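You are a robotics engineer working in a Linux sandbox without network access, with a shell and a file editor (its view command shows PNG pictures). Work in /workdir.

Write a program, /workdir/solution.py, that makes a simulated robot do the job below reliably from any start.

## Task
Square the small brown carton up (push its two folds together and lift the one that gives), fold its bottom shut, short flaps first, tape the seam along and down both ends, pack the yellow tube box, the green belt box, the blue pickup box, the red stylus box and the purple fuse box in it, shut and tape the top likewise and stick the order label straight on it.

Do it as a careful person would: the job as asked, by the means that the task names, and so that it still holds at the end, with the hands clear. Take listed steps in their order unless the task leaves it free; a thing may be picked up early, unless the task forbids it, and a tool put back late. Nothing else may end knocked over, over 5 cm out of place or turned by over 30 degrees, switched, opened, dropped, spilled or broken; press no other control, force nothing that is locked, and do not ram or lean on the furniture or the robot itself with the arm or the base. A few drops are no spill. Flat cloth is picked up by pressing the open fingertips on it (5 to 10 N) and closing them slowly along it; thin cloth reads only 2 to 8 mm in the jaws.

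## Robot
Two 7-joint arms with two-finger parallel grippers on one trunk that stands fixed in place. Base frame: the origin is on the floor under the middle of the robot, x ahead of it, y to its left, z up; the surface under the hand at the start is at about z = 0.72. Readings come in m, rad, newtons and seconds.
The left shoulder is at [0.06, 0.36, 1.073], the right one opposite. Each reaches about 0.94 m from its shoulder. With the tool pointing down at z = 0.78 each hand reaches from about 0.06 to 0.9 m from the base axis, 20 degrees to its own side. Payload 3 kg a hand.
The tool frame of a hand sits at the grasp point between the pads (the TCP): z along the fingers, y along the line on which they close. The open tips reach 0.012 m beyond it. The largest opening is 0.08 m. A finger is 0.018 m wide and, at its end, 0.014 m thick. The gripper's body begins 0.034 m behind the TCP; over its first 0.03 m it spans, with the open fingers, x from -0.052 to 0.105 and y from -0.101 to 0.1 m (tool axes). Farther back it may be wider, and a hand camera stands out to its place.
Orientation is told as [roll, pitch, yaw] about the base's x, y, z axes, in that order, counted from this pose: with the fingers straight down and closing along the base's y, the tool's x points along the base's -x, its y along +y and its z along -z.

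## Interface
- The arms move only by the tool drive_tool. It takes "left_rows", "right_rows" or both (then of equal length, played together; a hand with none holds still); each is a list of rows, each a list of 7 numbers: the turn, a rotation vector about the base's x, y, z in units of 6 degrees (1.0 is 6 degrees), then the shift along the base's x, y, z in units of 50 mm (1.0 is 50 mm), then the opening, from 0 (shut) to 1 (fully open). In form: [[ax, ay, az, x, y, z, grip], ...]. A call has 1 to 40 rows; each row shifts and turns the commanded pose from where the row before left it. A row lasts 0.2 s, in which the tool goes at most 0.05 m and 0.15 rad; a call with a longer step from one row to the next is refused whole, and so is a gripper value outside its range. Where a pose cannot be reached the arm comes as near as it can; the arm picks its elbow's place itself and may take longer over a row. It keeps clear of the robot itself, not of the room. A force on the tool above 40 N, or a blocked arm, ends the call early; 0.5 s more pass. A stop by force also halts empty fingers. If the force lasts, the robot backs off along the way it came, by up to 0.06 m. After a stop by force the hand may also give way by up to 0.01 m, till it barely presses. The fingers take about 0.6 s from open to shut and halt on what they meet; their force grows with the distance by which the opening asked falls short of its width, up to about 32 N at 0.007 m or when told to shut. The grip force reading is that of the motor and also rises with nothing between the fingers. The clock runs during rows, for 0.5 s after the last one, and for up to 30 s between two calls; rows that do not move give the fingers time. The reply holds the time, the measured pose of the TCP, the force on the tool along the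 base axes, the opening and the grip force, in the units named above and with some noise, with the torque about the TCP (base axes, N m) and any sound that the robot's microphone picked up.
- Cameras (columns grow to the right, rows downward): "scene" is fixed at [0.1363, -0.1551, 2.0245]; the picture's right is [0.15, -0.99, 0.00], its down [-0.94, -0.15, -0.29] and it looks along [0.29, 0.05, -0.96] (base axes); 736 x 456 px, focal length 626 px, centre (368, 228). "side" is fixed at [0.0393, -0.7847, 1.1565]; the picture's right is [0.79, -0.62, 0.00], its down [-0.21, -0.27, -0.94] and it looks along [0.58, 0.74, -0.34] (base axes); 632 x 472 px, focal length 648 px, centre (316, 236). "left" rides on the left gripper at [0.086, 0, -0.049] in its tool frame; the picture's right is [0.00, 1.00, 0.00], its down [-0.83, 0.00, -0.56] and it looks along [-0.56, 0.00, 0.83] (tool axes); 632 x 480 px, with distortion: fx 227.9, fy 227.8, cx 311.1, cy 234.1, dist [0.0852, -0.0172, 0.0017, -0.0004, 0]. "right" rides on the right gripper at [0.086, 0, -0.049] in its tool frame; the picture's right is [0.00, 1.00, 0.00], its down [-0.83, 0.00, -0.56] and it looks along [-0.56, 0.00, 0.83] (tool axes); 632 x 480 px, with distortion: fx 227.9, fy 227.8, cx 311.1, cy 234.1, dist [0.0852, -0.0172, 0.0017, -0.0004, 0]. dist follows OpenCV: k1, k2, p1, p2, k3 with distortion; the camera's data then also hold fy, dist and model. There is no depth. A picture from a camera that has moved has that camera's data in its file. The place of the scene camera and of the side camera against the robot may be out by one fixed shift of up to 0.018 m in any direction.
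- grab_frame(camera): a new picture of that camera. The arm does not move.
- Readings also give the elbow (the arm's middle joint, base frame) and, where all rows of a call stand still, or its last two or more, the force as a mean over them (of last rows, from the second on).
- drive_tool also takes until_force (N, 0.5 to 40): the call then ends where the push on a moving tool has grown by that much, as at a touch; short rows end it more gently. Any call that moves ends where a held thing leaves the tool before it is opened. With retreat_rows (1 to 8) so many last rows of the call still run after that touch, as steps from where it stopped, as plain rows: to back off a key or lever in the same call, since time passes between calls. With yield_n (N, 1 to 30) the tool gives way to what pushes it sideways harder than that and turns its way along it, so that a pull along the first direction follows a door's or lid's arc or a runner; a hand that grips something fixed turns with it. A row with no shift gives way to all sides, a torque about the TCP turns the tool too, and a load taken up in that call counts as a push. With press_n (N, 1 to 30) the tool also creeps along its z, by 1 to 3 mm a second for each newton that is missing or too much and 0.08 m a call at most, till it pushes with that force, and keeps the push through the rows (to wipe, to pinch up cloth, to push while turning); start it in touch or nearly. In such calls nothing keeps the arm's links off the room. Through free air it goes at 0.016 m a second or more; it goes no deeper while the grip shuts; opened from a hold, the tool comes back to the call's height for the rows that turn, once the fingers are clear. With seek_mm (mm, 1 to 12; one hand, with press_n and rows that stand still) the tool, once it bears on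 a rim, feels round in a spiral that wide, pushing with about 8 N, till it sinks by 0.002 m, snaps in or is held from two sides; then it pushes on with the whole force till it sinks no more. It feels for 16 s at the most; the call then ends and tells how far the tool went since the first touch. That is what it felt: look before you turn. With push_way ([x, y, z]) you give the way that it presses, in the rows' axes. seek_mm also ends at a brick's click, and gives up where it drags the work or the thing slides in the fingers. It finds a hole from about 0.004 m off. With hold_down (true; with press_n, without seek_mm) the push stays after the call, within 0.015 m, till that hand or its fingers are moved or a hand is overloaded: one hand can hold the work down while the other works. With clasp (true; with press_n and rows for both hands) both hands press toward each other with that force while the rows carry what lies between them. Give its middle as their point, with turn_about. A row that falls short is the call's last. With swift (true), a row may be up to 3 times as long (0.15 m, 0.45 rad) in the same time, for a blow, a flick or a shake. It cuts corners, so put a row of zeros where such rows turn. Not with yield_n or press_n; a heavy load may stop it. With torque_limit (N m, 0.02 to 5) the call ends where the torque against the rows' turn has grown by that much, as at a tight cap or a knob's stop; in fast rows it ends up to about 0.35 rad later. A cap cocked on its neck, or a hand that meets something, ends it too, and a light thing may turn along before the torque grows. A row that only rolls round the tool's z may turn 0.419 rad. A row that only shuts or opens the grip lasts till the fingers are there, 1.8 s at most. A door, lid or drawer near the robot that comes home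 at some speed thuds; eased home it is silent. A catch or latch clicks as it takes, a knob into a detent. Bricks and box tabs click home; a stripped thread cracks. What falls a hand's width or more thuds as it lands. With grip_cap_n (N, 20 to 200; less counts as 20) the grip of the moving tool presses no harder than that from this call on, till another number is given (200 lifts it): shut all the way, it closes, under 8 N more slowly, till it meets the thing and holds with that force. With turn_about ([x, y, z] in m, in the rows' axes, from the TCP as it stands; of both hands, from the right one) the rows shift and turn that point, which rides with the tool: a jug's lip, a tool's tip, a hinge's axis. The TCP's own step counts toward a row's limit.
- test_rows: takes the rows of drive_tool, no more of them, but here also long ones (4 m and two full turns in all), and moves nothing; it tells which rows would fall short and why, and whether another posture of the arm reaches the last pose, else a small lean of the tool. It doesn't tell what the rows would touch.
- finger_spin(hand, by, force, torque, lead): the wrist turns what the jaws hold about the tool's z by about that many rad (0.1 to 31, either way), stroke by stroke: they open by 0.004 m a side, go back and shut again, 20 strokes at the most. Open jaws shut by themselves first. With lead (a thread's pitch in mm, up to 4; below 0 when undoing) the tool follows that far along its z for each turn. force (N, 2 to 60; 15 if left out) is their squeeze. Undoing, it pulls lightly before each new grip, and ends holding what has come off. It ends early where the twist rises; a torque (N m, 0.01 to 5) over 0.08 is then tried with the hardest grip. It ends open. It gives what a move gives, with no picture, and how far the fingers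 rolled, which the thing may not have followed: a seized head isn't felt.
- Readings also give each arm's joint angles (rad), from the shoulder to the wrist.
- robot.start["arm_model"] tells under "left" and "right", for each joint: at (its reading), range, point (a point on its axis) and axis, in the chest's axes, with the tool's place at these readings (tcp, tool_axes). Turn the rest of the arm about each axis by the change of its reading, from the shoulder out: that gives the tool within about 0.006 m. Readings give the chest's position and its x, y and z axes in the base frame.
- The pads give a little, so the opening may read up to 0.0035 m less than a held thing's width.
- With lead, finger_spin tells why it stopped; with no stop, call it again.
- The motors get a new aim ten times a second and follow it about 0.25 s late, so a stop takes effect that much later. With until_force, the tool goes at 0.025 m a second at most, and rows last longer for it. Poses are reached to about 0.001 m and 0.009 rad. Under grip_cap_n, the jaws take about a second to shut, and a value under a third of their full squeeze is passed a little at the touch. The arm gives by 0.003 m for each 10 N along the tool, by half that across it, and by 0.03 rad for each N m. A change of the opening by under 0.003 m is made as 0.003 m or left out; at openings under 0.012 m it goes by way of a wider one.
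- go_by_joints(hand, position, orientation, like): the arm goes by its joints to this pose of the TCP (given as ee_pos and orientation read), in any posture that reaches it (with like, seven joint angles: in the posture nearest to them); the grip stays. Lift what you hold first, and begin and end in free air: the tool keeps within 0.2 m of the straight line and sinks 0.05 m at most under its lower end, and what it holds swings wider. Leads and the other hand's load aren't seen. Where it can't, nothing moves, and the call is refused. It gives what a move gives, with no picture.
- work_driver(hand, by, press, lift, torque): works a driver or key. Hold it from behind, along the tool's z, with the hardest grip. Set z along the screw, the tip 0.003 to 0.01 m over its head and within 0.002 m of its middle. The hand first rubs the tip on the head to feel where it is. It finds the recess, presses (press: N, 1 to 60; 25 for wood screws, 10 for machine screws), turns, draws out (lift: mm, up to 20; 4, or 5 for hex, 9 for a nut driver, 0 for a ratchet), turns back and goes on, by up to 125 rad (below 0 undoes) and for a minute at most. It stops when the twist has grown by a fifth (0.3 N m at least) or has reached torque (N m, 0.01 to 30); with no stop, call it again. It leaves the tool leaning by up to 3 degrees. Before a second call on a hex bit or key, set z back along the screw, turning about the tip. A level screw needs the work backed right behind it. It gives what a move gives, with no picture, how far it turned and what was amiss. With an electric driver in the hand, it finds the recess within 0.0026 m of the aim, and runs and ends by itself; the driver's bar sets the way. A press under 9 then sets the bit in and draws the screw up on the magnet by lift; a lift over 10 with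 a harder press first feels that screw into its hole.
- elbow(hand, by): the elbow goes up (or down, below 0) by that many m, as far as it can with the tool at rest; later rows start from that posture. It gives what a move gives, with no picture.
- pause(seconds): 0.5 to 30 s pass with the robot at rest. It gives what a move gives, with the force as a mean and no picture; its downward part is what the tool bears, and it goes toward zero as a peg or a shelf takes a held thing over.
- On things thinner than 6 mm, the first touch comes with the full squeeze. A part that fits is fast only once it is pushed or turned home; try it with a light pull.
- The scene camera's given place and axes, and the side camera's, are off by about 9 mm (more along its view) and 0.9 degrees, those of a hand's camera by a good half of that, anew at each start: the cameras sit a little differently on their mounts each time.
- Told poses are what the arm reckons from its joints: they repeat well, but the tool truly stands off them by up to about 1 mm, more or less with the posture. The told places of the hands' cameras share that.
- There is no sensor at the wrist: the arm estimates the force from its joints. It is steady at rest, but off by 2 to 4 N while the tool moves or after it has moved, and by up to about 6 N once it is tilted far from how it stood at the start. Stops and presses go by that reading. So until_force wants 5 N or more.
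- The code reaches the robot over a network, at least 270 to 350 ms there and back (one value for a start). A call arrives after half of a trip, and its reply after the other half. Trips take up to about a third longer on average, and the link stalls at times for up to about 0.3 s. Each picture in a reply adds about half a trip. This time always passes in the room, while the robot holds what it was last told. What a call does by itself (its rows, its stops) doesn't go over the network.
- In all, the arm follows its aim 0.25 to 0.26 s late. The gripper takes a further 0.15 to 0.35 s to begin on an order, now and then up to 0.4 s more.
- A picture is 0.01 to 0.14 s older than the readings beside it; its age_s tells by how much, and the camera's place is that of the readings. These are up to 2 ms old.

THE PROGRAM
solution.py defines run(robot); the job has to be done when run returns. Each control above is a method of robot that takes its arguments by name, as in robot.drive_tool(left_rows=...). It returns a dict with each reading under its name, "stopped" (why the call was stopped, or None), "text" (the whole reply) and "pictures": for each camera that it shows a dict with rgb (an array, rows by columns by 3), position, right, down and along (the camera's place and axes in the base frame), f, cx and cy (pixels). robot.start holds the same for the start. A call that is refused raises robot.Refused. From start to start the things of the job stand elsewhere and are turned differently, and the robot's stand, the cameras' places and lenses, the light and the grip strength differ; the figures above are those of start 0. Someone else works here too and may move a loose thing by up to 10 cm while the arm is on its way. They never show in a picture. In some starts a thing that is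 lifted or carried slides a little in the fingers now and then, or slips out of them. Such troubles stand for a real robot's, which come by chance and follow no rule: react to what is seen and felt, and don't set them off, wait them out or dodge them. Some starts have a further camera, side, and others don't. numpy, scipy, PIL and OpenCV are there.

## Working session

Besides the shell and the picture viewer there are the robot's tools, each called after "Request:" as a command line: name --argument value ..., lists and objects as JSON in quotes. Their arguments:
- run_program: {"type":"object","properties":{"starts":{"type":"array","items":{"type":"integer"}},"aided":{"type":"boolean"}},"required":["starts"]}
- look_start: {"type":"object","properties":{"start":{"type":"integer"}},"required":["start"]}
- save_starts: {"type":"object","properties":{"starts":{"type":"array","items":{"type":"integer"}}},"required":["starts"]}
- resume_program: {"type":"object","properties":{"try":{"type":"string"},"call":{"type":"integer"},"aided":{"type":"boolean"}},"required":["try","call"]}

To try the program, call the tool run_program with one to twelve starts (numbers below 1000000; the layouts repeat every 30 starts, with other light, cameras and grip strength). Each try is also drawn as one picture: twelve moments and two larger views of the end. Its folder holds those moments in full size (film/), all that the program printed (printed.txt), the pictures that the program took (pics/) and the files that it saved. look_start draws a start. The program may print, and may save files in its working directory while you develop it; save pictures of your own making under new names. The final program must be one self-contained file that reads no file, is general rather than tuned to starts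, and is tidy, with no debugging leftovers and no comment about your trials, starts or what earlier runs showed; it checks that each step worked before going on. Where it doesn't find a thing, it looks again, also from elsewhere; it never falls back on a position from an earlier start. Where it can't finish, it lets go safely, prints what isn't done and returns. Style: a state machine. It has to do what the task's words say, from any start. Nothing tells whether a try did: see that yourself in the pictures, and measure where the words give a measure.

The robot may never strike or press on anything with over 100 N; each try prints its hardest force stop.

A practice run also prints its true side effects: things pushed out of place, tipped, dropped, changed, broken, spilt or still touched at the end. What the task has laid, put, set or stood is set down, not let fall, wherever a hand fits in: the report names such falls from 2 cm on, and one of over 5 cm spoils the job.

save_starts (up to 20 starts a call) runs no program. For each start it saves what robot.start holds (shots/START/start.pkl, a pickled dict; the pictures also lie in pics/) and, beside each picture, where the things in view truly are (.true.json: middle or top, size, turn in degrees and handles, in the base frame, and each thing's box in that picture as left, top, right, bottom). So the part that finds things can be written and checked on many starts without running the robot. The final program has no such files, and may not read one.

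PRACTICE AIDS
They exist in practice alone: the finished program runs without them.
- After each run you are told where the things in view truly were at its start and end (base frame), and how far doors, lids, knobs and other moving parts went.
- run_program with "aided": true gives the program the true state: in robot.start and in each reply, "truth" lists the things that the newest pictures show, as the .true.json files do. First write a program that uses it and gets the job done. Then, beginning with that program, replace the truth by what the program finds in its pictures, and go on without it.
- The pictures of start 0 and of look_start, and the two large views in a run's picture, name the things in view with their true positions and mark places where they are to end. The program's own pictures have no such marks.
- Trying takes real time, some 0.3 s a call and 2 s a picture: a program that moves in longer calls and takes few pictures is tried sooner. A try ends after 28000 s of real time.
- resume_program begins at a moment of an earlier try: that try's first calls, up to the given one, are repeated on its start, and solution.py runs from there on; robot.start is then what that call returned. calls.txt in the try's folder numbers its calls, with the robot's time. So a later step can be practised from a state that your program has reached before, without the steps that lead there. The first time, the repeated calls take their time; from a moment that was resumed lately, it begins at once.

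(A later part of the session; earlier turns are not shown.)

```bash
cd /workdir; cat src/25_fit.py src/30_eyes.py | head -c 29000
```

```text
# ------------------------------------------------------------------------- fitting to pictures

@dataclass
class View:
    """A picture from a hand's camera."""
    hand: str
    p: np.ndarray           # the camera's place
    R: np.ndarray           # its axes: right, down, along
    lens: np.ndarray        # its matrix
    bend: np.ndarray        # and its distortion
    light: np.ndarray       # log of the green channel
    warm: np.ndarray        # log of red over green; 0 on the grey board
    yellow: np.ndarray      # log of green over blue; 0 on the grey board
    screens: list           # blocks that hide what is behind them

    def corrected(self, mount=np.zeros(6), cast=np.zeros(2)):
        """The view with an error of the camera's mount or a colour cast taken out."""
        view = replace(self, p=self.p + self.R @ mount[:3], R=self.R @ turn(mount[3:]))
        if cast.any():
            view.warm, view.yellow = self.warm - float(cast[0]), self.yellow - float(cast[1])
        return view

    def project(self, points):
        x, y, z = np.moveaxis((points - self.p) @ self.R, -1, 0)
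        x, y = x / np.maximum(z, 0.005), y / np.maximum(z, 0.005)
        k1, k2, p1, p2, k3 = self.bend
        r = np.minimum(x * x + y * y, 3.5)
        gain = 1 + r * (k1 + r * (k2 + r * k3)) + 2 * (p1 * y + p2 * x)
        return np.stack([x * gain + p2 * r, y * gain + p1 * r, np.ones_like(x)], -1) @ self.lens[:2].T

    def ground(self, pixel, z):
        """The point at a height that a pixel shows."""
        x, y = cv2.undistortPoints(vec(*pixel).reshape(1, 1, 2), self.lens, self.bend).ravel()
        ray = self.R @ vec(x, y, 1)
        return self.p + ray * (z - self.p[2]) / min(ray[2], -0.05)

    def shows(self, points, solids=()):
        """Which points are in the picture and hidden neither by a screen nor by these solids."""
        pixels = self.project(points)
        shown = ((points - self.p) @ self.R[:, 2] > 0.015) & (pixels > 4).all(axis=-1)
        shown &= (pixels < vec(*self.light.shape[::-1]) - 5).all(axis=-1)
        for block in [*self.screens, *solids]:
            shown &= block.entry(self.p, points) > 0.995
        return shown


def sample(image, pixels):
    """The values of an image at some pixels."""
    spots = np.clip(pixels, -1, 9999).astype(np.float32).reshape(-1, 2)
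    width = 1000
    padded = np.resize(spots, (len(spots) // width + 1, width, 2))
    values = cv2.remap(image, padded, None, cv2.INTER_LINEAR, borderMode=cv2.BORDER_REPLICATE)
    return values.ravel()[:len(spots)].reshape(pixels.shape[:-1])


def edge_spots(solids):
    return np.vstack([solid.edges() for solid in solids])


def contours(view, solids, behind=(), free=True):
    """The visible spots of edges at which solids turn away from the camera.

    Returns their numbers, their pixels and their outward normals in the picture. If free, only
    those count that stand against the background and not against another solid.
    """
    points, tangents, first, second = edge_spots(solids).transpose(1, 0, 2)
    rays = points - view.p
    chosen = np.flatnonzero((rays * first).sum(1) * (rays * second).sum(1) < 0)
    points, tangents = points[chosen], tangents[chosen]
    outward = np.cross(rays[chosen], tangents)
    outward *= (np.sign((outward * (first + second)[chosen]).sum(1))
                / np.linalg.norm(outward, axis=1))[:, None]
    beside = points + outward * (0.005 if free else 0.001)
    keep = view.shows(beside, () if free else [*solids, *behind])
    for solid in [*solids, *behind] * free:
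        keep &= np.isinf(solid.entry(view.p, beside))
    pixels = view.project(points[keep])
    along = view.project(points[keep] + tangents[keep] * 0.0005) - pixels
    normals = along[:, ::-1] * vec(1, -1) / np.linalg.norm(along, axis=1, keepdims=True)
    side = np.sign((normals * (view.project(beside[keep]) - pixels)).sum(1))
    return chosen[keep], pixels, normals * side[:, None]


def steps(mask, pixels, normals, reach):
    """How far outward from each pixel a mask falls off most clearly, and by how much."""
    width = int(np.clip(reach // 3, 2, 6))
    offsets = np.arange(-reach - width - 1, reach + width + 2)
    profile = sample(mask, pixels[:, None] + normals[:, None] * offsets[:, None])
    inner = slice(width, len(offsets) - width)
    fall = sum(np.roll(profile, k, 1) - np.roll(profile, -k, 1)
               for k in range(1, width + 1))[:, inner] / width
    offsets = offsets[inner]
    best = 1 + np.argmax((fall * np.exp(-(offsets / (1.5 * reach)) ** 2))[:, 1:-1], axis=1)
    before, peak, after = (fall[np.arange(len(best)), best + k] for k in (-1, 0, 1))
    shift = np.clip((after - before) / np.maximum(2 * (2 * peak - before - after), 1e-3), -1, 1)
    return offsets[best] + shift, np.maximum(peak, 0)


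def fit(scene, start, spread, reaches=(24, 16, 10, 6, 4, 3, 2)):
    """Find the numbers for which the outlines of some solids lie on the borders of masks.

    scene(numbers) lists (view, mask, solids); spread tells how far each number may be from its
    start. Returns the numbers and the share of the outlines that the masks bear out.
    """
    start, spread = np.asarray(start, float), np.asarray(spread, float)
    change, support = np.zeros(len(start)), 0.0
    for reach in reaches:
        sights = scene(start + change * spread)
        found = [contours(view, solids) for view, _, solids in sights]
        offsets, weights = np.hstack([steps(mask, pixels, normals, reach) for (_, mask, _), (
            _, pixels, normals) in zip(sights, found)])
        if len(offsets) < 12:
            return start, 0.0

        def shifts(other):
            return np.hstack([
                ((view.project(edge_spots(solids)[chosen, 0]) - pixels) * normals).sum(1)
                for (view, _, solids), (chosen, pixels, normals) in zip(scene(other), found)])

        slopes = np.column_stack([shifts(start + (change + nudge) * spread) / 0.01
                                  for nudge in np.eye(len(start)) * 0.01])
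        step, scale = np.zeros(len(start)), max(0.7, reach / 4)
        for tolerance in (4 * scale, 2 * scale, scale, scale):
            trust = weights ** 2 / (1 + ((slopes @ step - offsets) / tolerance) ** 2) ** 2
            weighted = slopes.T * trust / (2 * scale) ** 2
            step = np.linalg.solve(weighted @ slopes + np.eye(len(start)), weighted @ offsets - change)
        change += step
        support = np.mean(ramp(weights, 0.1, 0.4) * ramp(np.abs(slopes @ step - offsets), 2.5, 1.2))
    return start + change * spread, support


# ---------------------------------------------------------------------------------------- eyes

MOUNT_SPREAD = [0.004, 0.004, 0.008, 0.007, 0.007, 0.007]


def hand_blocks(pose, opening):
    """The parts of a hand, a little too large."""
    hand = Block(pose.p, pose.R)
    return ([hand.part((0, side * (opening / 2 + 0.015), -0.011), (0.022, 0.034, 0.05))
             for side in (1, -1)]
            + [hand.part((0, 0, -0.085), (0.056, 0.21, 0.104)),
               hand.part((0.093, 0, -0.06), (0.04, 0.04, 0.04)),
               hand.part((0, 0, -0.2), (0.1, 0.1, 0.14))])


def card_mask(view):
    return np.minimum(ramp(view.warm, 0.03, 0.21), ramp(view.yellow, 0.07, 0.3))


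def table_mask(view):
    return ramp(view.yellow - view.warm, 0.12, 0.32) * (view.warm < 0)


def colour_mask(view, colour):
    hue, tolerance, least = colour
    off = np.abs(wrap(np.degrees(np.arctan2(view.yellow, view.warm)) - hue))
    mask = (ramp(np.hypot(view.warm, view.yellow), 0.72 * least, 1.28 * least)
            * ramp(off, tolerance + 4, tolerance - 4))
    chroma = np.ptp(np.exp([view.light + view.warm, view.light, view.light - view.yellow]), axis=0)
    peak = cv2.dilate(chroma * mask, np.ones((5, 5)))
    return mask * ramp(chroma / (peak + 1), 0.4, 0.6)       # without the blur round bright patches


def level_frame(x, y, yaw, z=BOARD_TOP):
    return Block(vec(x, y, z), rot(Z, yaw))


def plan(views, masks, middle, half, z, pitch):
    """A map of masks on a level plane, rows along x: their sum and how many views show each cell."""
    xs, ys = (np.arange(-h, h + pitch / 2, pitch) for h in half)
    points = np.stack(np.broadcast_arrays(middle[0] + xs[:, None], middle[1] + ys, z), -1)
    shown = [view.shows(points) for view in views]
    total = sum(sample(mask, view.project(points)) * seen
                for view, mask, seen in zip(views, masks, shown))
    return points, total, sum(shown)


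def dense_places(views, masks, middle, half, z, window, least):
    """The places on a level plane around which the masks are strong, the strongest first."""
    points, total, count = plan(views, masks, middle, half, z, 0.004)
    density = cv2.blur((total / np.maximum(count, 1)).astype(np.float32),
                       tuple(round(side / 0.004) for side in window[::-1]))
    places = []
    while density.max() > least and len(places) < 4:
        places.append(points.reshape(-1, 3)[density.argmax()])
        density[np.linalg.norm(points - places[-1], axis=-1) < 0.08] = 0
    return places


def colour_cast(views, board):
    """The tint that the grey board has in one camera's views."""
    spots = np.array([board.point(x, y, 0) for x in np.linspace(-0.15, 0.15, 30)
                      for y in np.linspace(-0.37, 0.37, 70)])
    tints = np.hstack([[sample(channel, view.project(spots[view.shows(spots)]))
                        for channel in (view.warm, view.yellow)] for view in views]).T
    cast = np.zeros(2)
    for limit in (0.22, 0.12, 0.08):
        grey = np.linalg.norm(tints - cast, axis=1) < limit
        cast = np.median(tints[grey], axis=0) if grey.any() else cast
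    return cast


def region(view, block):
    """A mask of the part of a picture that a block would fill."""
    outline = cv2.convexHull(np.clip(view.project(block.corners()), -999, 9999).astype(np.int32))
    return cv2.fillConvexPoly(np.zeros(view.light.shape, np.uint8), outline, 1)


def hull_of(mask, more=0.0):
    """The filled hull of a mask's larger patches and of what adjoins them in another, or None."""
    count, patches = cv2.connectedComponents((np.maximum(mask, more) > 0.4).astype(np.uint8))
    weights = np.bincount(patches.ravel(), (mask > 0.8).ravel(), count)
    if weights.max() < 15:
        return None
    pixels = cv2.findNonZero((weights > 0.03 * weights.max())[patches].astype(np.uint8))
    hull = cv2.fillConvexPoly(np.zeros(mask.shape, np.uint8), cv2.convexHull(pixels), 1)
    return cv2.GaussianBlur(hull.astype(np.float32), (0, 0), 0.6)


def box_hulls(views, colour, space):
    """Four readings of a box's outline within a space, each a list of views with their hulls.

    The first goes by its plain colour. The others add faint traces of the colour close by, all
    such traces, and glare.
    """
    readings = [], [], [], []
    for view in views:
        inside = region(view, space) * view.shows(space.p[None])[0]
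        plain = inside * colour_mask(view, colour)
        hull = hull_of(plain)
        if hull is None:
            continue
        light, *ground = (np.median(c[inside > 0]) for c in (view.light, view.warm, view.yellow))
        faint = inside * colour_mask(view.corrected(cast=vec(*ground)),
                                     (colour[0], colour[1] + 10, 0.2))
        close = cv2.distanceTransform((hull < 0.5).astype(np.uint8), cv2.DIST_L2,
                                      3) < 0.35 * math.sqrt(hull.sum())
        glare = inside * (view.light > light + 0.3) * (1 - card_mask(view))
        hulls = (hull, hull_of(np.maximum(plain, faint * close)), hull_of(np.maximum(plain, faint)),
                 hull_of(plain, glare))
        for reading, hull in zip(readings, hulls):
            reading += [(view, hull)] * (hull is not None)
    return readings


def coverage(view, mask, points):
    """How much more of a mask than of its background lies within the hull of some points."""
    hull = cv2.convexHull(np.clip(view.project(points), -999, 9999).astype(np.float32) / 4)
    small = mask[::4, ::4]
    inside = cv2.fillConvexPoly(np.zeros(small.shape, np.uint8), hull.round().astype(np.int32), 1)
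    return (small[inside > 0] - 0.5).sum()


def flap_evidence(views, masks, carton):
    """How well the pictures show the edges of the flaps in work, and card between those edges."""
    panels = carton.panels()
    flaps, walls = panels[1::3], panels[::3]
    grid = np.array(list(itertools.product(np.linspace(-0.42, 0.42, 10), [0], (-0.1, 0.15, 0.4))))
    faces = np.vstack([flap.p + (grid * flap.size) @ flap.R.T for flap in flaps])
    level = np.repeat(np.abs(carton.flaps) > FOLDED, len(grid))
    evidence = 0.0
    for view, mask in zip(views, masks):
        _, pixels, normals = contours(view, flaps, walls, free=False)
        spots = pixels[:, None] + normals[:, None] * np.arange(-3, 4)[:, None]
        profiles = np.array([sample(c, spots) for c in (view.light, view.warm, view.yellow)])
        jumps = np.abs(profiles[..., 2:] - profiles[..., :-2]).sum(axis=0).max(axis=-1)
        evidence += (ramp(jumps, 0.06, 0.25) * sample(mask, spots[:, 0]) - 0.6).sum()
        shown = view.shows(faces + unit(view.p - carton.middle) * 0.008, flaps + walls)
        pixels = view.project(faces[shown])
        light = sample(view.light, pixels)
        dark = level[shown] * ramp(light.max(initial=0) - light, 0.9, 1.4)
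        evidence += (sample(mask, pixels) - 1 - dark).sum()
    return evidence


def fit_carton(views, masks, guess, reaches):
    """The support for the carton that fits best near a guess, and that carton."""
    def carton(n):
        return Carton(guess.posture, *n[:4], tuple(n[4:]))

    def scene(n):
        panels = carton(n).panels()
        return [(view, mask, panels) for view, mask in zip(views, masks)]

    lying = guess.posture == "lying"
    spread = [10 if lying else 1.5] + [0.1 if lying or angle > 85 else 4 for angle in guess.flaps]
    numbers, support = fit(scene, [guess.x, guess.y, guess.yaw, guess.skew, *guess.flaps],
                           [0.02, 0.02, 8] + spread, reaches)
    return support, carton(numbers)


def with_flaps_seen(views, masks, carton):
    """The carton with each flap at the angle that the pictures bear out best.

    A long flap is either held shut or has sprung well back, never in between.
    """
    flaps = list(carton.flaps)
    for k in (2, 3, 0, 1):
        if k < 2 and min(flaps[2:]) > FOLDED:       # hidden under the long flaps
            flaps[k] = 90
            continue

        def evidence(angle):
            turned = replace(carton, flaps=(*flaps[:k], angle, *flaps[k + 1:]))
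            return flap_evidence(views, masks, turned) - min(10, abs(angle - flaps[k]) / 3)

        flaps[k] = max(range(-30, 91, 4) if k < 2 else [*range(-102, 59, 4), 90], key=evidence)
    return replace(carton, flaps=tuple(flaps))


def measure_carton(views, masks, guess, flaps_known=False):
    _, carton = fit_carton(views, masks, guess, (30, 20, 12, 8, 5, 3))
    if carton.posture in ("inverted", "upright") and not flaps_known:
        carton = with_flaps_seen(views, masks, carton)
    return fit_carton(views, masks, carton, (6, 4, 3, 2))


def carton_guesses(views, masks, expected, board):
    """For each way that the carton may lie, the place on the board where it covers most card."""
    kinds = [Carton("lying", 0, 0, 0, skew) for skew in (88, 60, 30, 0)]
    kinds += [expected if posture == expected.posture else Carton(posture, 0, 0, 100)
              for posture in ("inverted", "on end", "upright")]
    places = [board.point(x, y, 0) * vec(1, 1, 0)
              for x in np.arange(-0.15, 0.16, 0.03) for y in np.arange(-0.24, 0.31, 0.03)]
    for kind in kinds:
        guesses = []
        for yaw in kind.yaw + np.arange(-90, 90, 15):
            shape = replace(kind, x=0, y=0, yaw=yaw)
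            points = np.vstack([panel.corners() for panel in shape.panels()])
            guesses += [(sum(coverage(view, mask, points + place) for view, mask in zip(views, masks)),
                         replace(shape, x=place[0], y=place[1])) for place in places]
        yield max(guesses, key=FIRST)[1]


def fit_box(hulls, guess, floor, tilt):
    """The support for the best box near a guess with its lowest corner on a floor, and that box."""
    def box(n):
        R = turn(n[2:]) @ guess.R
        height = (np.hypot(R[2], 0.02) - 0.02 * (1 - R[2] ** 2)) @ guess.size / 2
        return Block(vec(n[0], n[1], floor + height), R, guess.size)

    numbers, support = fit(lambda n: [(view, hull, [box(n)]) for view, hull in hulls],
                           [*guess.p[:2], 0, 0, 0], [0.02, 0.02, tilt, tilt, 0.6],
                           (16, 12, 8, 6, 4, 3, 2, 2))
    return support, box(numbers)


def measure_box(hulls, size, board):
    """The support for the box that fills some hulls, level or tilted, and that box."""
    view, hull = max(hulls, key=lambda pair: pair[1].sum())
    place = view.ground(np.argwhere(hull > 0.5).mean(axis=0)[::-1], BOARD_TOP + size[2] / 2)
    off_board = replace(furniture(board)[0], size=BOARD_SIZE + Z).distance(place)
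    floors = [BOARD_TOP] * int(off_board < 0.015) + [TABLE_TOP] * int(off_board > -0.015)
    support, level = max((fit_box(hulls, Block(place, rot(Z, yaw), size), floor, 1e-4)
                          for yaw in range(0, 180, 30) for floor in floors), key=FIRST)
    tilted_support, tilted = max(
        (fit_box(hulls, replace(level, R=rot(azimuth(angle), 16) @ level.R), floors[-1], 0.25)
         for angle in range(0, 360, 90)), key=FIRST)
    likely = -0.015 < off_board < 0.06 and tilted.R[2, 2] > 0.93    # a little, over the board's edge
    return max((support, level), (tilted_support - (0.03 if likely else 0.25), tilted), key=FIRST)


def fit_gun(views, guess, spread, reaches):
    """The support for the best gun near a guess, and that gun; the spread is in its own axes."""
    def gun(n):
        return Block(guess.point(*n[:3]), guess.R @ turn(n[3:]))

    masks = [colour_mask(view, RED) for view in views]
    numbers, support = fit(lambda n: [(view, mask, gun_parts(gun(n)))
                                      for view, mask in zip(views, masks)],
                           np.zeros(6), spread, reaches)
    return support, gun(numbers)


def fit_label(views, guess):
    """The white label that lies near a guess, or None."""
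    hulls = []
    for view in views:
        inside = region(view, guess.part((0, 0, 0), (0.13, 0.1, 0.01))) > 0
        if inside.any():
            white = (ramp(view.light - np.percentile(view.light[inside], 90), -0.32, -0.12)
                     * ramp(np.hypot(view.warm, view.yellow), 0.3, 0.2))
            hulls += [(view, hull) for hull in [hull_of(white * inside)] if hull is not None]

    def label(n):
        return replace(guess, p=guess.p + vec(*n[:2], 0), R=rot(Z, n[2]) @ guess.R)

    if not hulls:
        return None
    numbers, support = fit(lambda n: [(view, hull, [label(n)]) for view, hull in hulls],
                           np.zeros(3), [0.02, 0.02, 15])
    return label(numbers) if support > 0.5 else None


def tape_contrast(view, carton, near, up):
    """How much the middle of the carton differs from both its sides at a place along the seam."""
    lefts = np.add.outer((-0.043, 0, 0.043), np.linspace(-0.012, 0.012, 25))
    points = carton.point(0, near, up) + lefts[..., None] * azimuth(carton.yaw - carton.skew)
    if not view.shows(points + unit(view.p - points[1, 12]) * 0.01, carton.panels()).all():
        return 0.0
    shades = np.array([np.median(sample(channel, view.project(points)), axis=1)
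                       for channel in (view.warm, view.yellow / 2, view.light / 4)])
    return np.linalg.norm(shades @ vec(-0.5, 1, -0.5))


class Eyes:
    """Finds things with the two hand cameras."""

    def __init__(self, arms):
        self.arms = arms
        self.mounts = {hand: np.zeros(6) for hand in HANDS}
        self.casts = {hand: np.zeros(2) for hand in HANDS}

    def look(self, *hands):
        screens = [block for hand in HANDS
                   for block in hand_blocks(self.arms.pose(hand), self.arms.width(hand))]
        views = []
        for hand in hands:
            picture = self.arms.robot.grab_frame(camera=hand)["pictures"][hand]
            smooth = cv2.GaussianBlur(np.asarray(picture["rgb"], np.float32), (0, 0), 0.7)
            red, green, blue = cv2.split(np.log(smooth + 4))
            lens = np.array([[picture["f"], 0, picture["cx"]],
                             [0, picture.get("fy", picture["f"]), picture["cy"]], [0, 0, 1]])
            axes = frame(vec(*picture["along"]), vec(*picture["right"]))
            view = View(hand, vec(*picture["position"]), axes, lens,
                        vec(*picture.get("dist", [0] * 5)), green, red - green, green - blue, screens)
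            views.append(view.corrected(self.mounts[hand], self.casts[hand]))
        return views

    def find_board(self, views):
        """Roughly: the board is a patch that is not green, with green table all round it."""
        masks = [table_mask(view) for view in views]
        points, total, count = plan(views, masks, (0.55, -0.1), (0.5, 0.8), BOARD_TOP, 0.005)
        green = np.where(count > 0, total / np.maximum(count, 1) - 0.5, 0).astype(np.float32)
        cells = np.stack(np.meshgrid(np.arange(-60, 61), np.arange(-95, 96), [0], indexing="ij"), -1)
        best, board = 0.25, None
        for yaw in range(-24, 25, 2):
            gap = Block(np.zeros(3), rot(Z, yaw), BOARD_SIZE + Z).distance(cells[:, :, 0] * 0.005)
            kernel = (np.sign(gap) * (np.abs(gap) < 0.02)).astype(np.float32)
            match = cv2.filter2D(green, -1, 2 * kernel / np.abs(kernel).sum(),
                                 borderType=cv2.BORDER_CONSTANT)
            if match.max() > best:
                best = match.max()
                board = level_frame(*points.reshape(-1, 3)[match.argmax(), :2], yaw)
        return board

    def calibrate(self, views, board):
        """Find the cameras' errors, the board and the flat carton, so that all views agree.

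        Returns the corrected views, the board and the carton.
        """
        casts = {hand: colour_cast([view for view in views if view.hand == hand], board)
                 for hand in HANDS}
        views = [view.corrected(cast=casts[view.hand]) for view in views]
        boards, cards = [1 - table_mask(view) for view in views], [card_mask(view) for view in views]
        places = dense_places(views, cards, board.p, (0.3, 0.4), BOARD_TOP + 0.007, (0.22, 0.335), 0.5)
        if not places:
            raise Trouble("the carton is not in sight")

        def remounted(n):
            return [view.corrected(n[:6] if view.hand == "left" else n[6:12]) for view in views]

        def scene(n):
            slab, panels = furniture(level_frame(*n[12:15]))[:1], Carton("lying", *n[15:], 88).panels()
            return ([(view, mask, slab) for view, mask in zip(remounted(n), boards)]
                    + [(view, mask, panels) for view, mask in zip(remounted(n), cards)])

        yaw = bearing(board.R[:, 0])
        n, support = fit(scene, [0] * 12 + [*board.p[:2], yaw, *places[0][:2], yaw],
                         MOUNT_SPREAD * 2 + [0.02, 0.02, 3] * 2, (14, 10, 6, 4, 3, 2, 2))
        if support < 0.5:
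            raise Trouble("the views do not agree on the board and the carton")
        for hand, mount in zip(HANDS, (n[:6], n[6:12])):
            self.mounts[hand] += mount
            self.casts[hand] += casts[hand]
        return remounted(n), level_frame(*n[12:15]), Carton("lying", *n[15:], 88)

    def find_carton(self, views, expected, board, flaps_known=False):
        masks = [card_mask(view) for view in views]
        fits = [measure_carton(views, masks, expected, flaps_known)]
        if fits[0][0] < 0.5:
            for guess in carton_guesses(views, masks, expected, board):
                support, carton = measure_carton(views, masks, guess)
                fits.append((support - 0.1 * (carton.posture != expected.posture), carton))
        support, carton = max(fits, key=FIRST)
        return carton if support > 0.4 else None

    def find_box(self, views, name, board, expected=None):
        """A box, with its z axis upward and its other axes as near as can be to the expected."""
        item = ITEMS[name]
        masks = [colour_mask(view, item.colour) for view in views]
        places = dense_places(views, masks, board.point(0.03, 0.19, 0), (0.27, 0.4),
                              BOARD_TOP + 0.015, (0.044, 0.044), 0.04)
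        side = 1.6 * max(item.size) + 0.03
        best, box = 0.35, None
        for place in places:
            readings = box_hulls(views, item.colour, Block(place, np.eye(3), vec(side, side, 0.05)))
            for face, (k, hulls) in itertools.product(range(3), enumerate(readings)):
                doubt = 0.12 * (face > 0) + 0.018 * k       # boxes mostly lie on their usual face
                if hulls and best + doubt < 0.92:
                    support, found = measure_box(hulls, np.roll(item.size, face), board)
                    if support - doubt > best:
                        best, box = support - doubt, found
        if box is None or expected is None:
            return box
        turns = [Block(box.p, box.R @ rot(Z, 90 * k), box.size[[k % 2, 1 - k % 2, 2]]) for k in range(4)]
        return min(turns, key=lambda other: np.abs(other.corners() - expected.corners()).sum())

    def find_gun(self, views, board):
        """The frame of the tape gun, if it lies with its hub upward."""
        masks = [colour_mask(view, RED) for view in views]
        top = BOARD_TOP + GUN_HEIGHT + HUB[2]
        fits = []
        for hub in dense_places(views, masks, board.point(0, -0.2, 0), (0.25, 0.4), top,
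                                (0.052, 0.052), 0.6):
            def redness(gun):
                points = np.array([gun.point(x, 0, -0.005) for x in np.linspace(0, 0.12, 12)])
                return sum(sample(mask, view.project(points)).sum() for view, mask in zip(views, masks))

            guess = max((Block(hub - rot(Z, yaw) @ HUB, rot(Z, yaw)) for yaw in range(0, 360, 3)),
                        key=redness)
            reaches = (16, 10, 6, 4, 3, 2, 2)
            fits.append(fit_gun(views, guess, [0.01, 0.01, 1e-4, 1e-4, 1e-4, 0.1], reaches))
            support, gun = fit_gun(views, guess, [0.01, 0.01, 0.01, 0.15, 0.15, 0.1], reaches)
            fits.append((support - 0.15, gun))
        support, gun = max(fits, key=FIRST, default=(0, None))
        return gun if support > 0.65 else None

    def find_gun_slide(self):
        """How far the gun has slid in the right hand, told by the inner edge of its roll."""
        hand = self.arms.pose("right")
        view = replace(self.look("right")[0], screens=[])

        def scene(slide):
            core = Disc(hand.p + hand.R @ (ROLL_CORE + slide), hand.R, vec(0.0762, 0.0762, 0))
            return [(view, -view.light, [core])]

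        slide, support = fit(scene, np.zeros(3), [0.01, 0.002, 0.004], (60, 40, 24, 16, 10, 6, 4, 3))
        return slide * vec(1, 0, 1) if support > 0.5 else None

    def find_label(self, views, board):
        return fit_label(views, board.part((0.063, -0.208, 0.075), LABEL_SIZE))

    def shows_inside(self, views, carton, name):
        """Whether a box's colour shows within the carton."""
        bottom = Block(carton.point(0, 0, -0.05), rot(Z, carton.yaw), vec(0.11, 0.19, 0.05))
        return any(cv2.erode(colour_mask(view, ITEMS[name].colour) * region(view, bottom),
                             np.ones((3, 3))).sum() > 10 for view in views)

    def taped(self, views, carton):
        """Whether tape shows all along the seam and, without a gap, well down both ends."""
        def contrast(near, up):
            return max(tape_contrast(view, carton, near, up) for view in views)

        ends = (-LENGTH / 2 - CARD, LENGTH / 2 + CARD)
        return (all(contrast(near, 0.002) > 0.045 for near in (-0.075, -0.025, 0.025, 0.075))
                and all(0.045 < contrast(end, -0.012) < 2 * contrast(end, up)
                        for end in ends for up in (-0.025, -0.032)))

    def find_laid_label(self, views, carton):
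        return fit_label(views, Block(carton.point(0.036, 0, 0.003), rot(Z, carton.yaw - 90),
                                      LABEL_SIZE))
```

```bash
cd /workdir; cat src/25_fit.py src/30_eyes.py | tail -c +29001; cat dev/v_taped.py; cat dev/v_tape.py
```

```text
from vis import *
import multiprocessing as mp
def job(d):
    out=[]
    try: G=groups(d)
    except Exception: return out
    e,board=eyes_of(d)
    for gs in G:
        if gs[0]['state']!='inspect_tape': continue
        V=look(e,gs); c=e.find_carton(V,unflat(gs[0]["carton"]),board); c.flaps=(90,)*4
        f=lambda n,u: '%2d'%(100*max(tape_contrast(v,c,n,u) for v in V))
        out.append(' '.join([d[-12:].replace('start',''),c.posture[:3],*[f(n,0.002) for n in (-0.075,-0.025,0.025,0.075)],*['|'+' '.join(f(n,u) for u in (-0.012,-0.025,-0.032,-0.05)) for n in (-0.1035,0.1035)],'' if e.taped(V,c) else 'NO']))
    return out
for o in sum(mp.Pool(4).map(job,runs(*sys.argv[1:])),[]): print(o)
exec(open('/workdir/dev/vis.py').read())
def unrolled(c,lefts):
    s=np.arange(-0.19,0.1901,0.001); n=np.clip(s,-0.1035,0.1035); up=np.where(np.abs(s)>0.1035,0.1035-np.abs(s),0)+0.002
    along=azimuth(c.yaw-c.skew)
    return c.point()+n[:,None,None]*c.near+up[:,None,None]*Z+lefts[:,None]*along, s
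ims=[]
for d in runs(*sys.argv[1:]):
    try: G=groups(d)
    except Exception: continue
    e,board=eyes_of(d)
    for gs in G:
        if gs[0]['state']!='inspect_tape': continue
        V=look(e,gs); c=e.find_carton(V,unflat(gs[0]["carton"]),board); c.flaps=(90,)*4; P,s=unrolled(c,np.arange(-0.06,0.0601,0.001)); cols=[]
        for v,g in zip(V,gs):
            px=v.project(P).astype(np.float32); im=cv2.remap(cv2.imread(g['path']),px,None,cv2.INTER_LINEAR); ch=(sample(v.yellow,px)+sample(v.warm,px)); ch=np.clip((ch-np.median(ch[100:220,:25]))*250+80,0,255).astype(np.uint8)
            cols.append(np.hstack([np.clip(im*1.9,0,255).astype(np.uint8)]))
        o=np.where((s<0)[:,None,None],cols[0],cols[1]).copy(); cv2.putText(o,d.split('/')[-1].replace('start','')+':'+gs[0]['path'][-12:-9],(2,160),0,0.45,(0,255,0)); ims.append(o)
print(len(ims)); mont(ims,"/workdir/v/a.png",8,1.7)
```

```bash
cd /workdir; export OMP_NUM_THREADS=1; cat src/40_grasps.py src/50_paths.py; cd dev; python3 v_tape.py 094
```

```text
# -------------------------------------------------------------------------------------- grasps

LEFT_SHOULDER = vec(0.06, 0.36, 1.073)
SPARE_OPENING = 0.018


def surface_points(middle, size, spacing=0.012):
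    """Points all over a block that lies along the axes."""
    grids = [np.linspace(-s / 2, s / 2, max(2, int(s / spacing) + 1)) for s in size]
    points = np.array(list(itertools.product(*grids)))
    return points[np.isclose(np.abs(points), np.divide(size, 2)).any(axis=1)] + middle


HAND_POINTS = np.vstack([
    surface_points((0, 0, -0.05), (0.042, 0.204, 0.032)),
    surface_points((0, 0, -0.1), (0.06, 0.204, 0.068), 0.02),
    surface_points((-0.041, 0, -0.062), (0.022, 0.04, 0.048)),
    surface_points((0.093, 0, -0.06), (0.036, 0.036, 0.036)),
    surface_points((0, 0, -0.2), (0.1, 0.1, 0.14), 0.03)])
FINGER_POINTS = np.vstack([surface_points((0, 0.007, 0), (0.018, 0.014, 0.024), 0.007),
                           surface_points((0, 0.0135, -0.023), (0.018, 0.027, 0.022), 0.009)])


def clearance(pose, obstacles):
    """How far the hand stays from the obstacles, at a pose and on its way there and away."""
    finger = FINGER_POINTS + Y * pose.opening / 2
    points = np.vstack([HAND_POINTS, finger, finger * vec(1, -1, 1)]) @ pose.R.T
    places = (pose, pose.back(0.025), pose.back(0.06), pose + Z * 0.03)
    points = np.vstack([points + place.p for place in places])
    return min(block.distance(points).min() for block in obstacles)


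def stretch(pose):
    """How far from the shoulder the left wrist has to be for a pose."""
    wrist = pose.back(0.207).p - LEFT_SHOULDER
    along = wrist @ pose.R[:, 2]
    return math.hypot(along, np.linalg.norm(wrist - along * pose.R[:, 2]) - 0.088)


def effort(pose, obstacles):
    """How awkward a pose is for the left hand, or None if it cannot be taken."""
    twist = abs(heading("left", pose.R) + 60 - bearing(pose.p - LEFT_SHOULDER))
    if twist > 150 or max(stretch(pose), stretch(pose + Z * 0.1)) > 0.705:
        return None
    room = clearance(pose, obstacles)
    if room < 0.002:
        return None
    return twist / 180 + max(0, stretch(pose) - 0.66) * 20 + max(0, 0.008 - room) * 200


@dataclass
class Grip:
    """A way to hold a box, told in the box's own axes so that it holds wherever the box is.

    With a roll or a yaw the jaws meet the box askew and straighten it as they shut. A box that
    lies on the wrong face is set down leaning, so that it falls on the right one.
    """
    quarter_turns: int
    depth: float
    offset: float = 0.0     # of the fingers from the box's middle, toward the camera
    pitch: float = 0.0
    roll: float = 0.0
    yaw: float = 0.0
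    lean: tuple = (0.0, 0.0, 0.0)       # a rotation vector

    def width(self, box):
        return box.size[1 - self.quarter_turns % 2]

    def oddness(self):
        return (abs(self.offset) * 20 - self.depth * 120 + abs(self.pitch) / 40 + abs(self.roll) / 12
                + abs(self.yaw) / 15)

    def pose(self, box):
        width, (s, c) = self.width(box), sincos(abs(self.yaw))
        depth = self.depth + width / 2 * sincos(abs(self.roll))[0]
        R = box.R @ downward(azimuth(90 * self.quarter_turns + self.yaw))
        point = box.point(0, 0, box.size[2] / 2 - depth) + R[:, 0] * self.offset
        R = R @ rot(Y, self.pitch) @ rot(X, self.roll)
        return tip(point, R, (width + 2 * FINGER_EDGE * s) / c + SPARE_OPENING)


def packing_reach(item):
    """Where along the seam the hand goes for an item, clear of both standing short flaps."""
    return math.copysign(np.clip(abs(item.near), 0.017, 0.043), item.near)


def packing_grips(box, item):
    """The grips with which a box can go straight into its place."""
    depth = 0.012 if item.base else 0.007 + (item.size[2] - 0.026) / 2
    offset = abs(item.near) - abs(packing_reach(item))
    grips = [Grip(k, depth, offset) for k in range(4)]
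    return [grip for grip in grips if abs(grip.width(box) - item.size[1]) < 0.002]


def turning_grips(box, item):
    """The grips with which a box can be tipped over on to the face on which it is packed."""
    short = int(np.argmin(np.abs(box.size[:2] - item.size[2])))
    lean = (Y, X)[short] * (math.atan2(box.size[short], box.size[2]) + 0.22)
    floor = [Block(-Z, np.eye(3), vec(2, 2, 2))]
    grips = [Grip(k, depth, pitch=pitch, lean=tuple(lean * way)) for k, depth, pitch, way
             in itertools.product(range(4), (0.014, 0.009), (0, -18, 18, -35, 35), (1, -1))]
    return [grip for grip in grips if grip.pose(box).opening <= OPEN
            and clearance(grip.pose(resting(np.zeros(3), turn(grip.lean), box.size)), floor) > 0.003]


def resting(point, R, size):
    """A box with these axes that stands on a level floor, with its middle over a point of it."""
    return Block(point + Z * (np.abs(R[2]) @ size / 2), R, size)


def moving_grips(box):
    """All grips with which a box can be put somewhere else."""
    grips = [Grip(k, depth, end * (box.size[k % 2] / 2 - 0.014), pitch, roll, yaw)
             for k, depth, end, pitch, roll, yaw in itertools.product(
                 range(4), (0.014, 0.009), (0, -1, 1), (0, -18, 18, -35, 35, -50, 50),
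                 range(-30, 31, 10), (0, -13, 13))]
    return [grip for grip in grips if grip.pose(box).opening <= OPEN]


def ranked(grips, box, obstacles):
    """The best grips that the left hand can take, the easiest first."""
    near = [block for block in obstacles if block.distance(box.p) < 0.25]
    costs = ((effort(grip.pose(box), near), grip) for grip in sorted(grips, key=Grip.oddness))
    costs = ((cost + grip.oddness(), grip) for cost, grip in costs if cost is not None)
    return [grip for _, grip in sorted(itertools.islice(costs, 40), key=FIRST)]


# --------------------------------------------------------------------------------------- paths

def lookout(carton, side, distance=0.15):
    """The pose from which the hand on one side (1 left, -1 right) sees the whole carton."""
    point = carton.point(side * distance)
    point[2] = max(0.98, 2 * carton.middle[2] - BOARD_TOP + (0.135 if carton.posture == "inverted"
                                                             else 0.2))
    return Pose(point, downward(carton.left * side, 20 + (distance - 0.15) * 60), OPEN)


def carried(pose, start, end, R=np.eye(3), **how):
    """The pose of a hand that has taken a point of what it holds elsewhere and turned it by R."""
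    return Pose(end + R @ (pose.p - start), R @ pose.R, **how)


def squaring_paths(carton):
    """Both hands push the folds together, the right one lifts its fold and bends it past square.

    Card springs back, so the fold is held well beyond the square for a while.
    """
    Q, begin = rot(Z, carton.yaw), max(2.0, 90 - carton.skew)
    fold = vec(carton.x, carton.y, BOARD_TOP) - Q @ Y * (LENGTH + WIDTH * sincos(begin)[1]) / 2

    def squeeze(angle):
        return np.interp(angle, [5, 10, 20, 40, 70], [0.0105, 0.007, 0.004, 0.002, 0.001])

    def pusher(angle, push):
        lean, z = np.clip(angle - 16, 0, 42), np.interp(angle, [20, 50], [0.0025, 0.0035])
        s, c = sincos(lean)
        heel = min(2 * FINGER_EDGE, (0.0065 - z) / max(s, 1e-6)) * c
        y = LENGTH + WIDTH * sincos(angle)[1] + heel - push
        return tip(fold + Q @ vec(0, y, z), Q @ downward(-Y, -lean), SHUT, x=-FINGER_EDGE)

    def pad(y, z, roll):
        R = Q @ rot(X, roll) @ downward(-X)
        return tip(fold + Q @ vec(-0.015, y, CARD + z), R, OPEN, y=-OPEN / 2)

    def lifter(angle, push):
        y = push - np.interp(angle, [2, 70], [0, 0.002])
        return pad(y, WIDTH * sincos(angle)[0] - 0.0017, 12)

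    def bender(angle, up):
        s, c = sincos(angle)
        return pad(WIDTH * (sincos(max(71.5, begin + 3))[1] - c), WIDTH * s + up, 3)

    left, right = ([pose + Z * 0.1, pose + Z * 0.012, pose.but(speed=0.02)]
                   for pose in (pusher(begin, -0.005), lifter(begin, -0.005)))
    for angle in [begin] + [a for a in (5, 8, 12, 16, 20, 25, 30, 40, 50, 60, 68) if a > begin]:
        speed = GENTLE if angle == begin else 0.03
        left.append(pusher(angle, squeeze(angle)).but(speed=speed, wait=0.4 * (angle == begin)))
        right.append(lifter(angle, squeeze(angle)).but(speed=speed))
    last, first = left[-1].but(wait=0, speed=FAST), max(75, begin + 6)
    left += [last + Q @ vec(0, y, z) for y, z in ((0.011, 0), (0.02, 0.01), (0.035, 0.04),
                                                  (0.06, 0.09), (0.08, 0.16))]
    right += [bender(first, -0.005).but(speed=0.015, wait=0.4),
              bender(first + 4, -0.0055).but(speed=GENTLE), bender(92, -0.006).but(speed=0.06)]
    right += [bender(angle, up).but(speed=SLOW)
              for angle, up in ((102, -0.005), (112, -0.004), (124, -0.003))]
    right += [bender(133, -0.002).but(speed=GENTLE, wait=4.0)]
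    right += [bender(angle, up).but(speed=SLOW) for angle, up in (
        (125, 0.002), (110, 0.004), (100, 0.008), (90, 0.02), (85, 0.05))]
    return left, right


def short_flap_path(carton, side, end, peak, hold):
    """Fingertips drag a short flap (end 1 near, -1 far) inward by its edge and on past level."""
    along = azimuth(carton.yaw - carton.skew) * side
    inward = -end * side * np.cross(Z, along)
    hinge = carton.point(0, end * SHORT_HINGE, -SHORT_DROP) + along * 0.03
    begin = carton.flaps[(1 - end) // 2]

    def at(reach, up, **how):
        return tip(hinge + inward * reach + Z * up, downward(along, -12), SHUT, **how)

    def arc(angle, **how):
        s, c = sincos(angle)
        if angle > 90:
            return at(0.048 * s + 0.014, 0.048 * c + 0.002, **how)
        press = np.interp(angle, [40, 70], [0.003, 0])
        return at(FLAP * s - 0.006, FLAP * c + 0.002 - press, **how)

    path = [arc(begin) + Z * 0.04, arc(begin) + Z * 0.011, arc(begin, speed=GENTLE)]
    path += [arc(angle, speed=0.09) for angle in range(-15, 106, 15) if begin + 5 < angle < peak]
    return path + [arc(peak, speed=0.09, wait=hold), arc(100, speed=SLOW), arc(90, speed=SLOW),
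                   at(0.058, 0.03, speed=0.15), at(0.058, 0.105)]


def long_flap_push(carton, side, angle, near, radius=0.056, gap=0.0, speed=SLOW):
    """The pose in which a hand leans on the outside of a long flap that stands at this angle."""
    outward, (s, c) = carton.left * side, sincos(angle)
    lean = np.interp(angle, [0, 45], [35, 42])
    way, normal, R = Z * c - outward * s, outward * c + Z * s, downward(outward, lean)
    hinge = carton.point(side * LONG_HINGE, near)
    if angle < -lean:       # the flap's edge rests on the side of the fingers
        if side < 0:        # turned, so that the low camera keeps off the label feeder
            R = rot(Z, np.interp(angle, [-70, -36], [min(0, 82 - carton.yaw), 0])) @ R
        point = hinge + way * FLAP + normal * 0.002 + outward * gap + R[:, 2] * (FLAP - radius)
        leading = -0.014 * np.sign(round(R[:, 1] @ outward, 3))
        return tip(point, R, SHUT, x=-FINGER_EDGE, y=leading, speed=speed)
    edge = -FINGER_EDGE if angle < 90 - lean else FINGER_EDGE
    return tip(hinge + way * radius + normal * (0.002 + gap), R, 0.028, x=edge, speed=speed)


def sweeping_path(carton, side, end, near):
    """A hand comes in behind a long flap and sweeps it up to an angle; near(angle) tells where."""
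    begin = max(-100, carton.flaps[2 + (1 - side) // 2] - 22)
    start = long_flap_push(carton, side, begin, near(begin), gap=0.012 if begin < -50 else 0.004)
    angles = [a for a in (-100, -85, -70, -55, -36, -20, 0, 20, 40) if begin <= a < end] + [end]
    return ([(start + carton.left * side * 0.03 + Z * 0.1).but(speed=FAST),
             (start + carton.left * side * 0.015 + Z * 0.04).but(speed=0.15), start.but(speed=0.08)]
            + [long_flap_push(carton, side, angle, near(angle)) for angle in angles])


def long_flap_drag(carton, side, angle, down=0.0, speed=0.07):
    """Fingertips on the edge of a long flap: dragging it so does not topple an empty carton."""
    s, c = sincos(angle)
    inward = -carton.left * side
    down += np.interp(angle, [0, 20, 45, 70], [0.0055, 0.005, 0.003, 0])
    hinge = carton.point(side * LONG_HINGE, 0.075 if side > 0 else -0.052, -down)
    if side > 0:
        point = hinge + inward * 0.069 * s + Z * (0.069 * c + 0.002 * s)
        return tip(point, downward(carton.near, 10), SHUT, x=FINGER_EDGE, speed=speed)
    R = downward(-inward, np.interp(angle, [0, 45], [22, 42]))
    if angle < 48:
        return tip(hinge + 0.069 * (inward * s + Z * c), R, SHUT, x=-0.002, speed=speed)
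    point = hinge + 0.058 * (inward * s + Z * c) + 0.002 * (Z * s - inward * c)
    return tip(point, R, SHUT, x=FINGER_EDGE, speed=speed)


def dragging_path(carton, side, end):
    """A hand comes down on the edge of a long flap and drags it inward to an angle."""
    begin = min(45, carton.flaps[2 + (1 - side) // 2])
    start = long_flap_drag(carton, side, begin, speed=GENTLE)
    return ([(start + carton.left * side * 0.03 + Z * 0.06).but(speed=FAST),
             (start + Z * 0.03).but(speed=0.15), (start + Z * 0.014).but(speed=0.08),
             start.but(wait=0.2)]
            + [long_flap_drag(carton, side, angle) for angle in (8, 15, 30, 45, 60, 75, 90)
               if begin < angle <= end])


def seam_pin(carton, angle, up=0.0, **how):
    """The left hand with one finger on the left long flap; at 90 degrees it pins both flaps."""
    s, c = sincos(angle)
    opening = np.interp(angle, [0, 60], [OPEN, 0.048])
    point = carton.point(LONG_HINGE - 0.045 * s + 0.002 * c - opening / 2, 0.078,
                         0.045 * c + 0.002 * s + up)
    return tip(point, downward(carton.near, 10), opening, x=FINGER_EDGE, **how)


def straddling(carton, angle, up=0.0, **how):
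    """The left hand with a finger on each long flap while both stand at this angle."""
    (s, c), radius = sincos(angle), np.interp(angle, [30, 44], [0.062, 0.045])
    return tip(carton.point(0, 0.078, radius * c + 0.002 * s + up), downward(carton.near, 10),
               2 * (LONG_HINGE - radius * s + 0.002 * c), x=FINGER_EDGE, **how)


def side_pin(carton, up, **how):
    """The left hand on the shut carton, clear of the gun's way and of the robot's trunk."""
    R = downward(carton.left, np.interp(carton.x, [0.42, 0.45], [36, 45]))
    return tip(carton.point(0.052, 0, 0.002 + up), R, OPEN, x=FINGER_EDGE, **how)


def spreading_path(carton, side):
    """A hand reaches into the carton and bends a long flap far outward, so that it stays level."""
    outward = carton.left * side

    def at(angle, gap=0.0, up=0.0, **how):
        s, c = sincos(angle)
        lean = np.interp(angle, [10, 70], [25, 10])
        radius = np.interp(angle, [0, 45], [0.053, 0.045])
        point = (carton.point(side * LONG_HINGE, 0.02, up) + radius * (outward * s + Z * c)
                 + (0.002 + gap) * (Z * s - outward * c))
        edge = FINGER_EDGE if angle < 90 + lean else -FINGER_EDGE
        return tip(point, downward(outward, lean), SHUT, x=edge, **how)

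    begin = min(0, -carton.flaps[2 + (1 - side) // 2])
    return ([at(0, -0.06, 0.1), at(begin, 0.016, 0.05), at(begin, 0.016, speed=SLOW)]
            + [at(angle, speed=0.09) for angle in (begin, 15, 30, 45, 60, 80, 99, 101, 120, 135)]
            + [at(147, speed=0.09, wait=4.0), at(120, speed=0.15), at(101, speed=0.15),
               at(99, 0.01, speed=0.15), at(99, 0.04, speed=0.15), at(99, 0.04, 0.1)])


END_WALL = LENGTH / 2 + CARD + 0.012    # where the roller's axle is when it touches an end


def gun_grasp(gun, roll=5):
    """The open hand at the gun's handle; rolled, its body keeps off the feeder beside it."""
    return Pose(gun.point(0, 0, -0.005), gun.R @ rot(X, roll) @ downward(-X), 0.044)


def gun_lifting(gun):
    """The hand raises the gun's handle while the board bears its head, till it hangs steeply.

    Lifted level, the gun would swivel between the pads.
    """
    grasp, path = gun_grasp(gun, 0), []
    for angle in (4, 10, 18, 27, 35):
        s, c = sincos(angle)
        path.append(Pose(grasp.p + Z * (0.178 * s + 0.039 * (c - 1)), grasp.R @ rot(Y, -angle),
                         speed=SLOW))
    return path


def gun_pose(carton, slide, near, up, slope, speed=0.05, wait=0.0):
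    """The right hand with the gun's roller at a place over the seam and its handle at a slope."""
    s, c = sincos(slope)
    R = frame(carton.left, -(carton.near * c + Z * s))
    R = rot(Z, -carton.skew * np.interp(up, [-0.01, 0.005], [1, 0])) @ R   # flat on the end walls
    return Pose(carton.point(0, near, up + 0.002) - R @ (ROLLER + slide), R, None, speed, wait)
12
```

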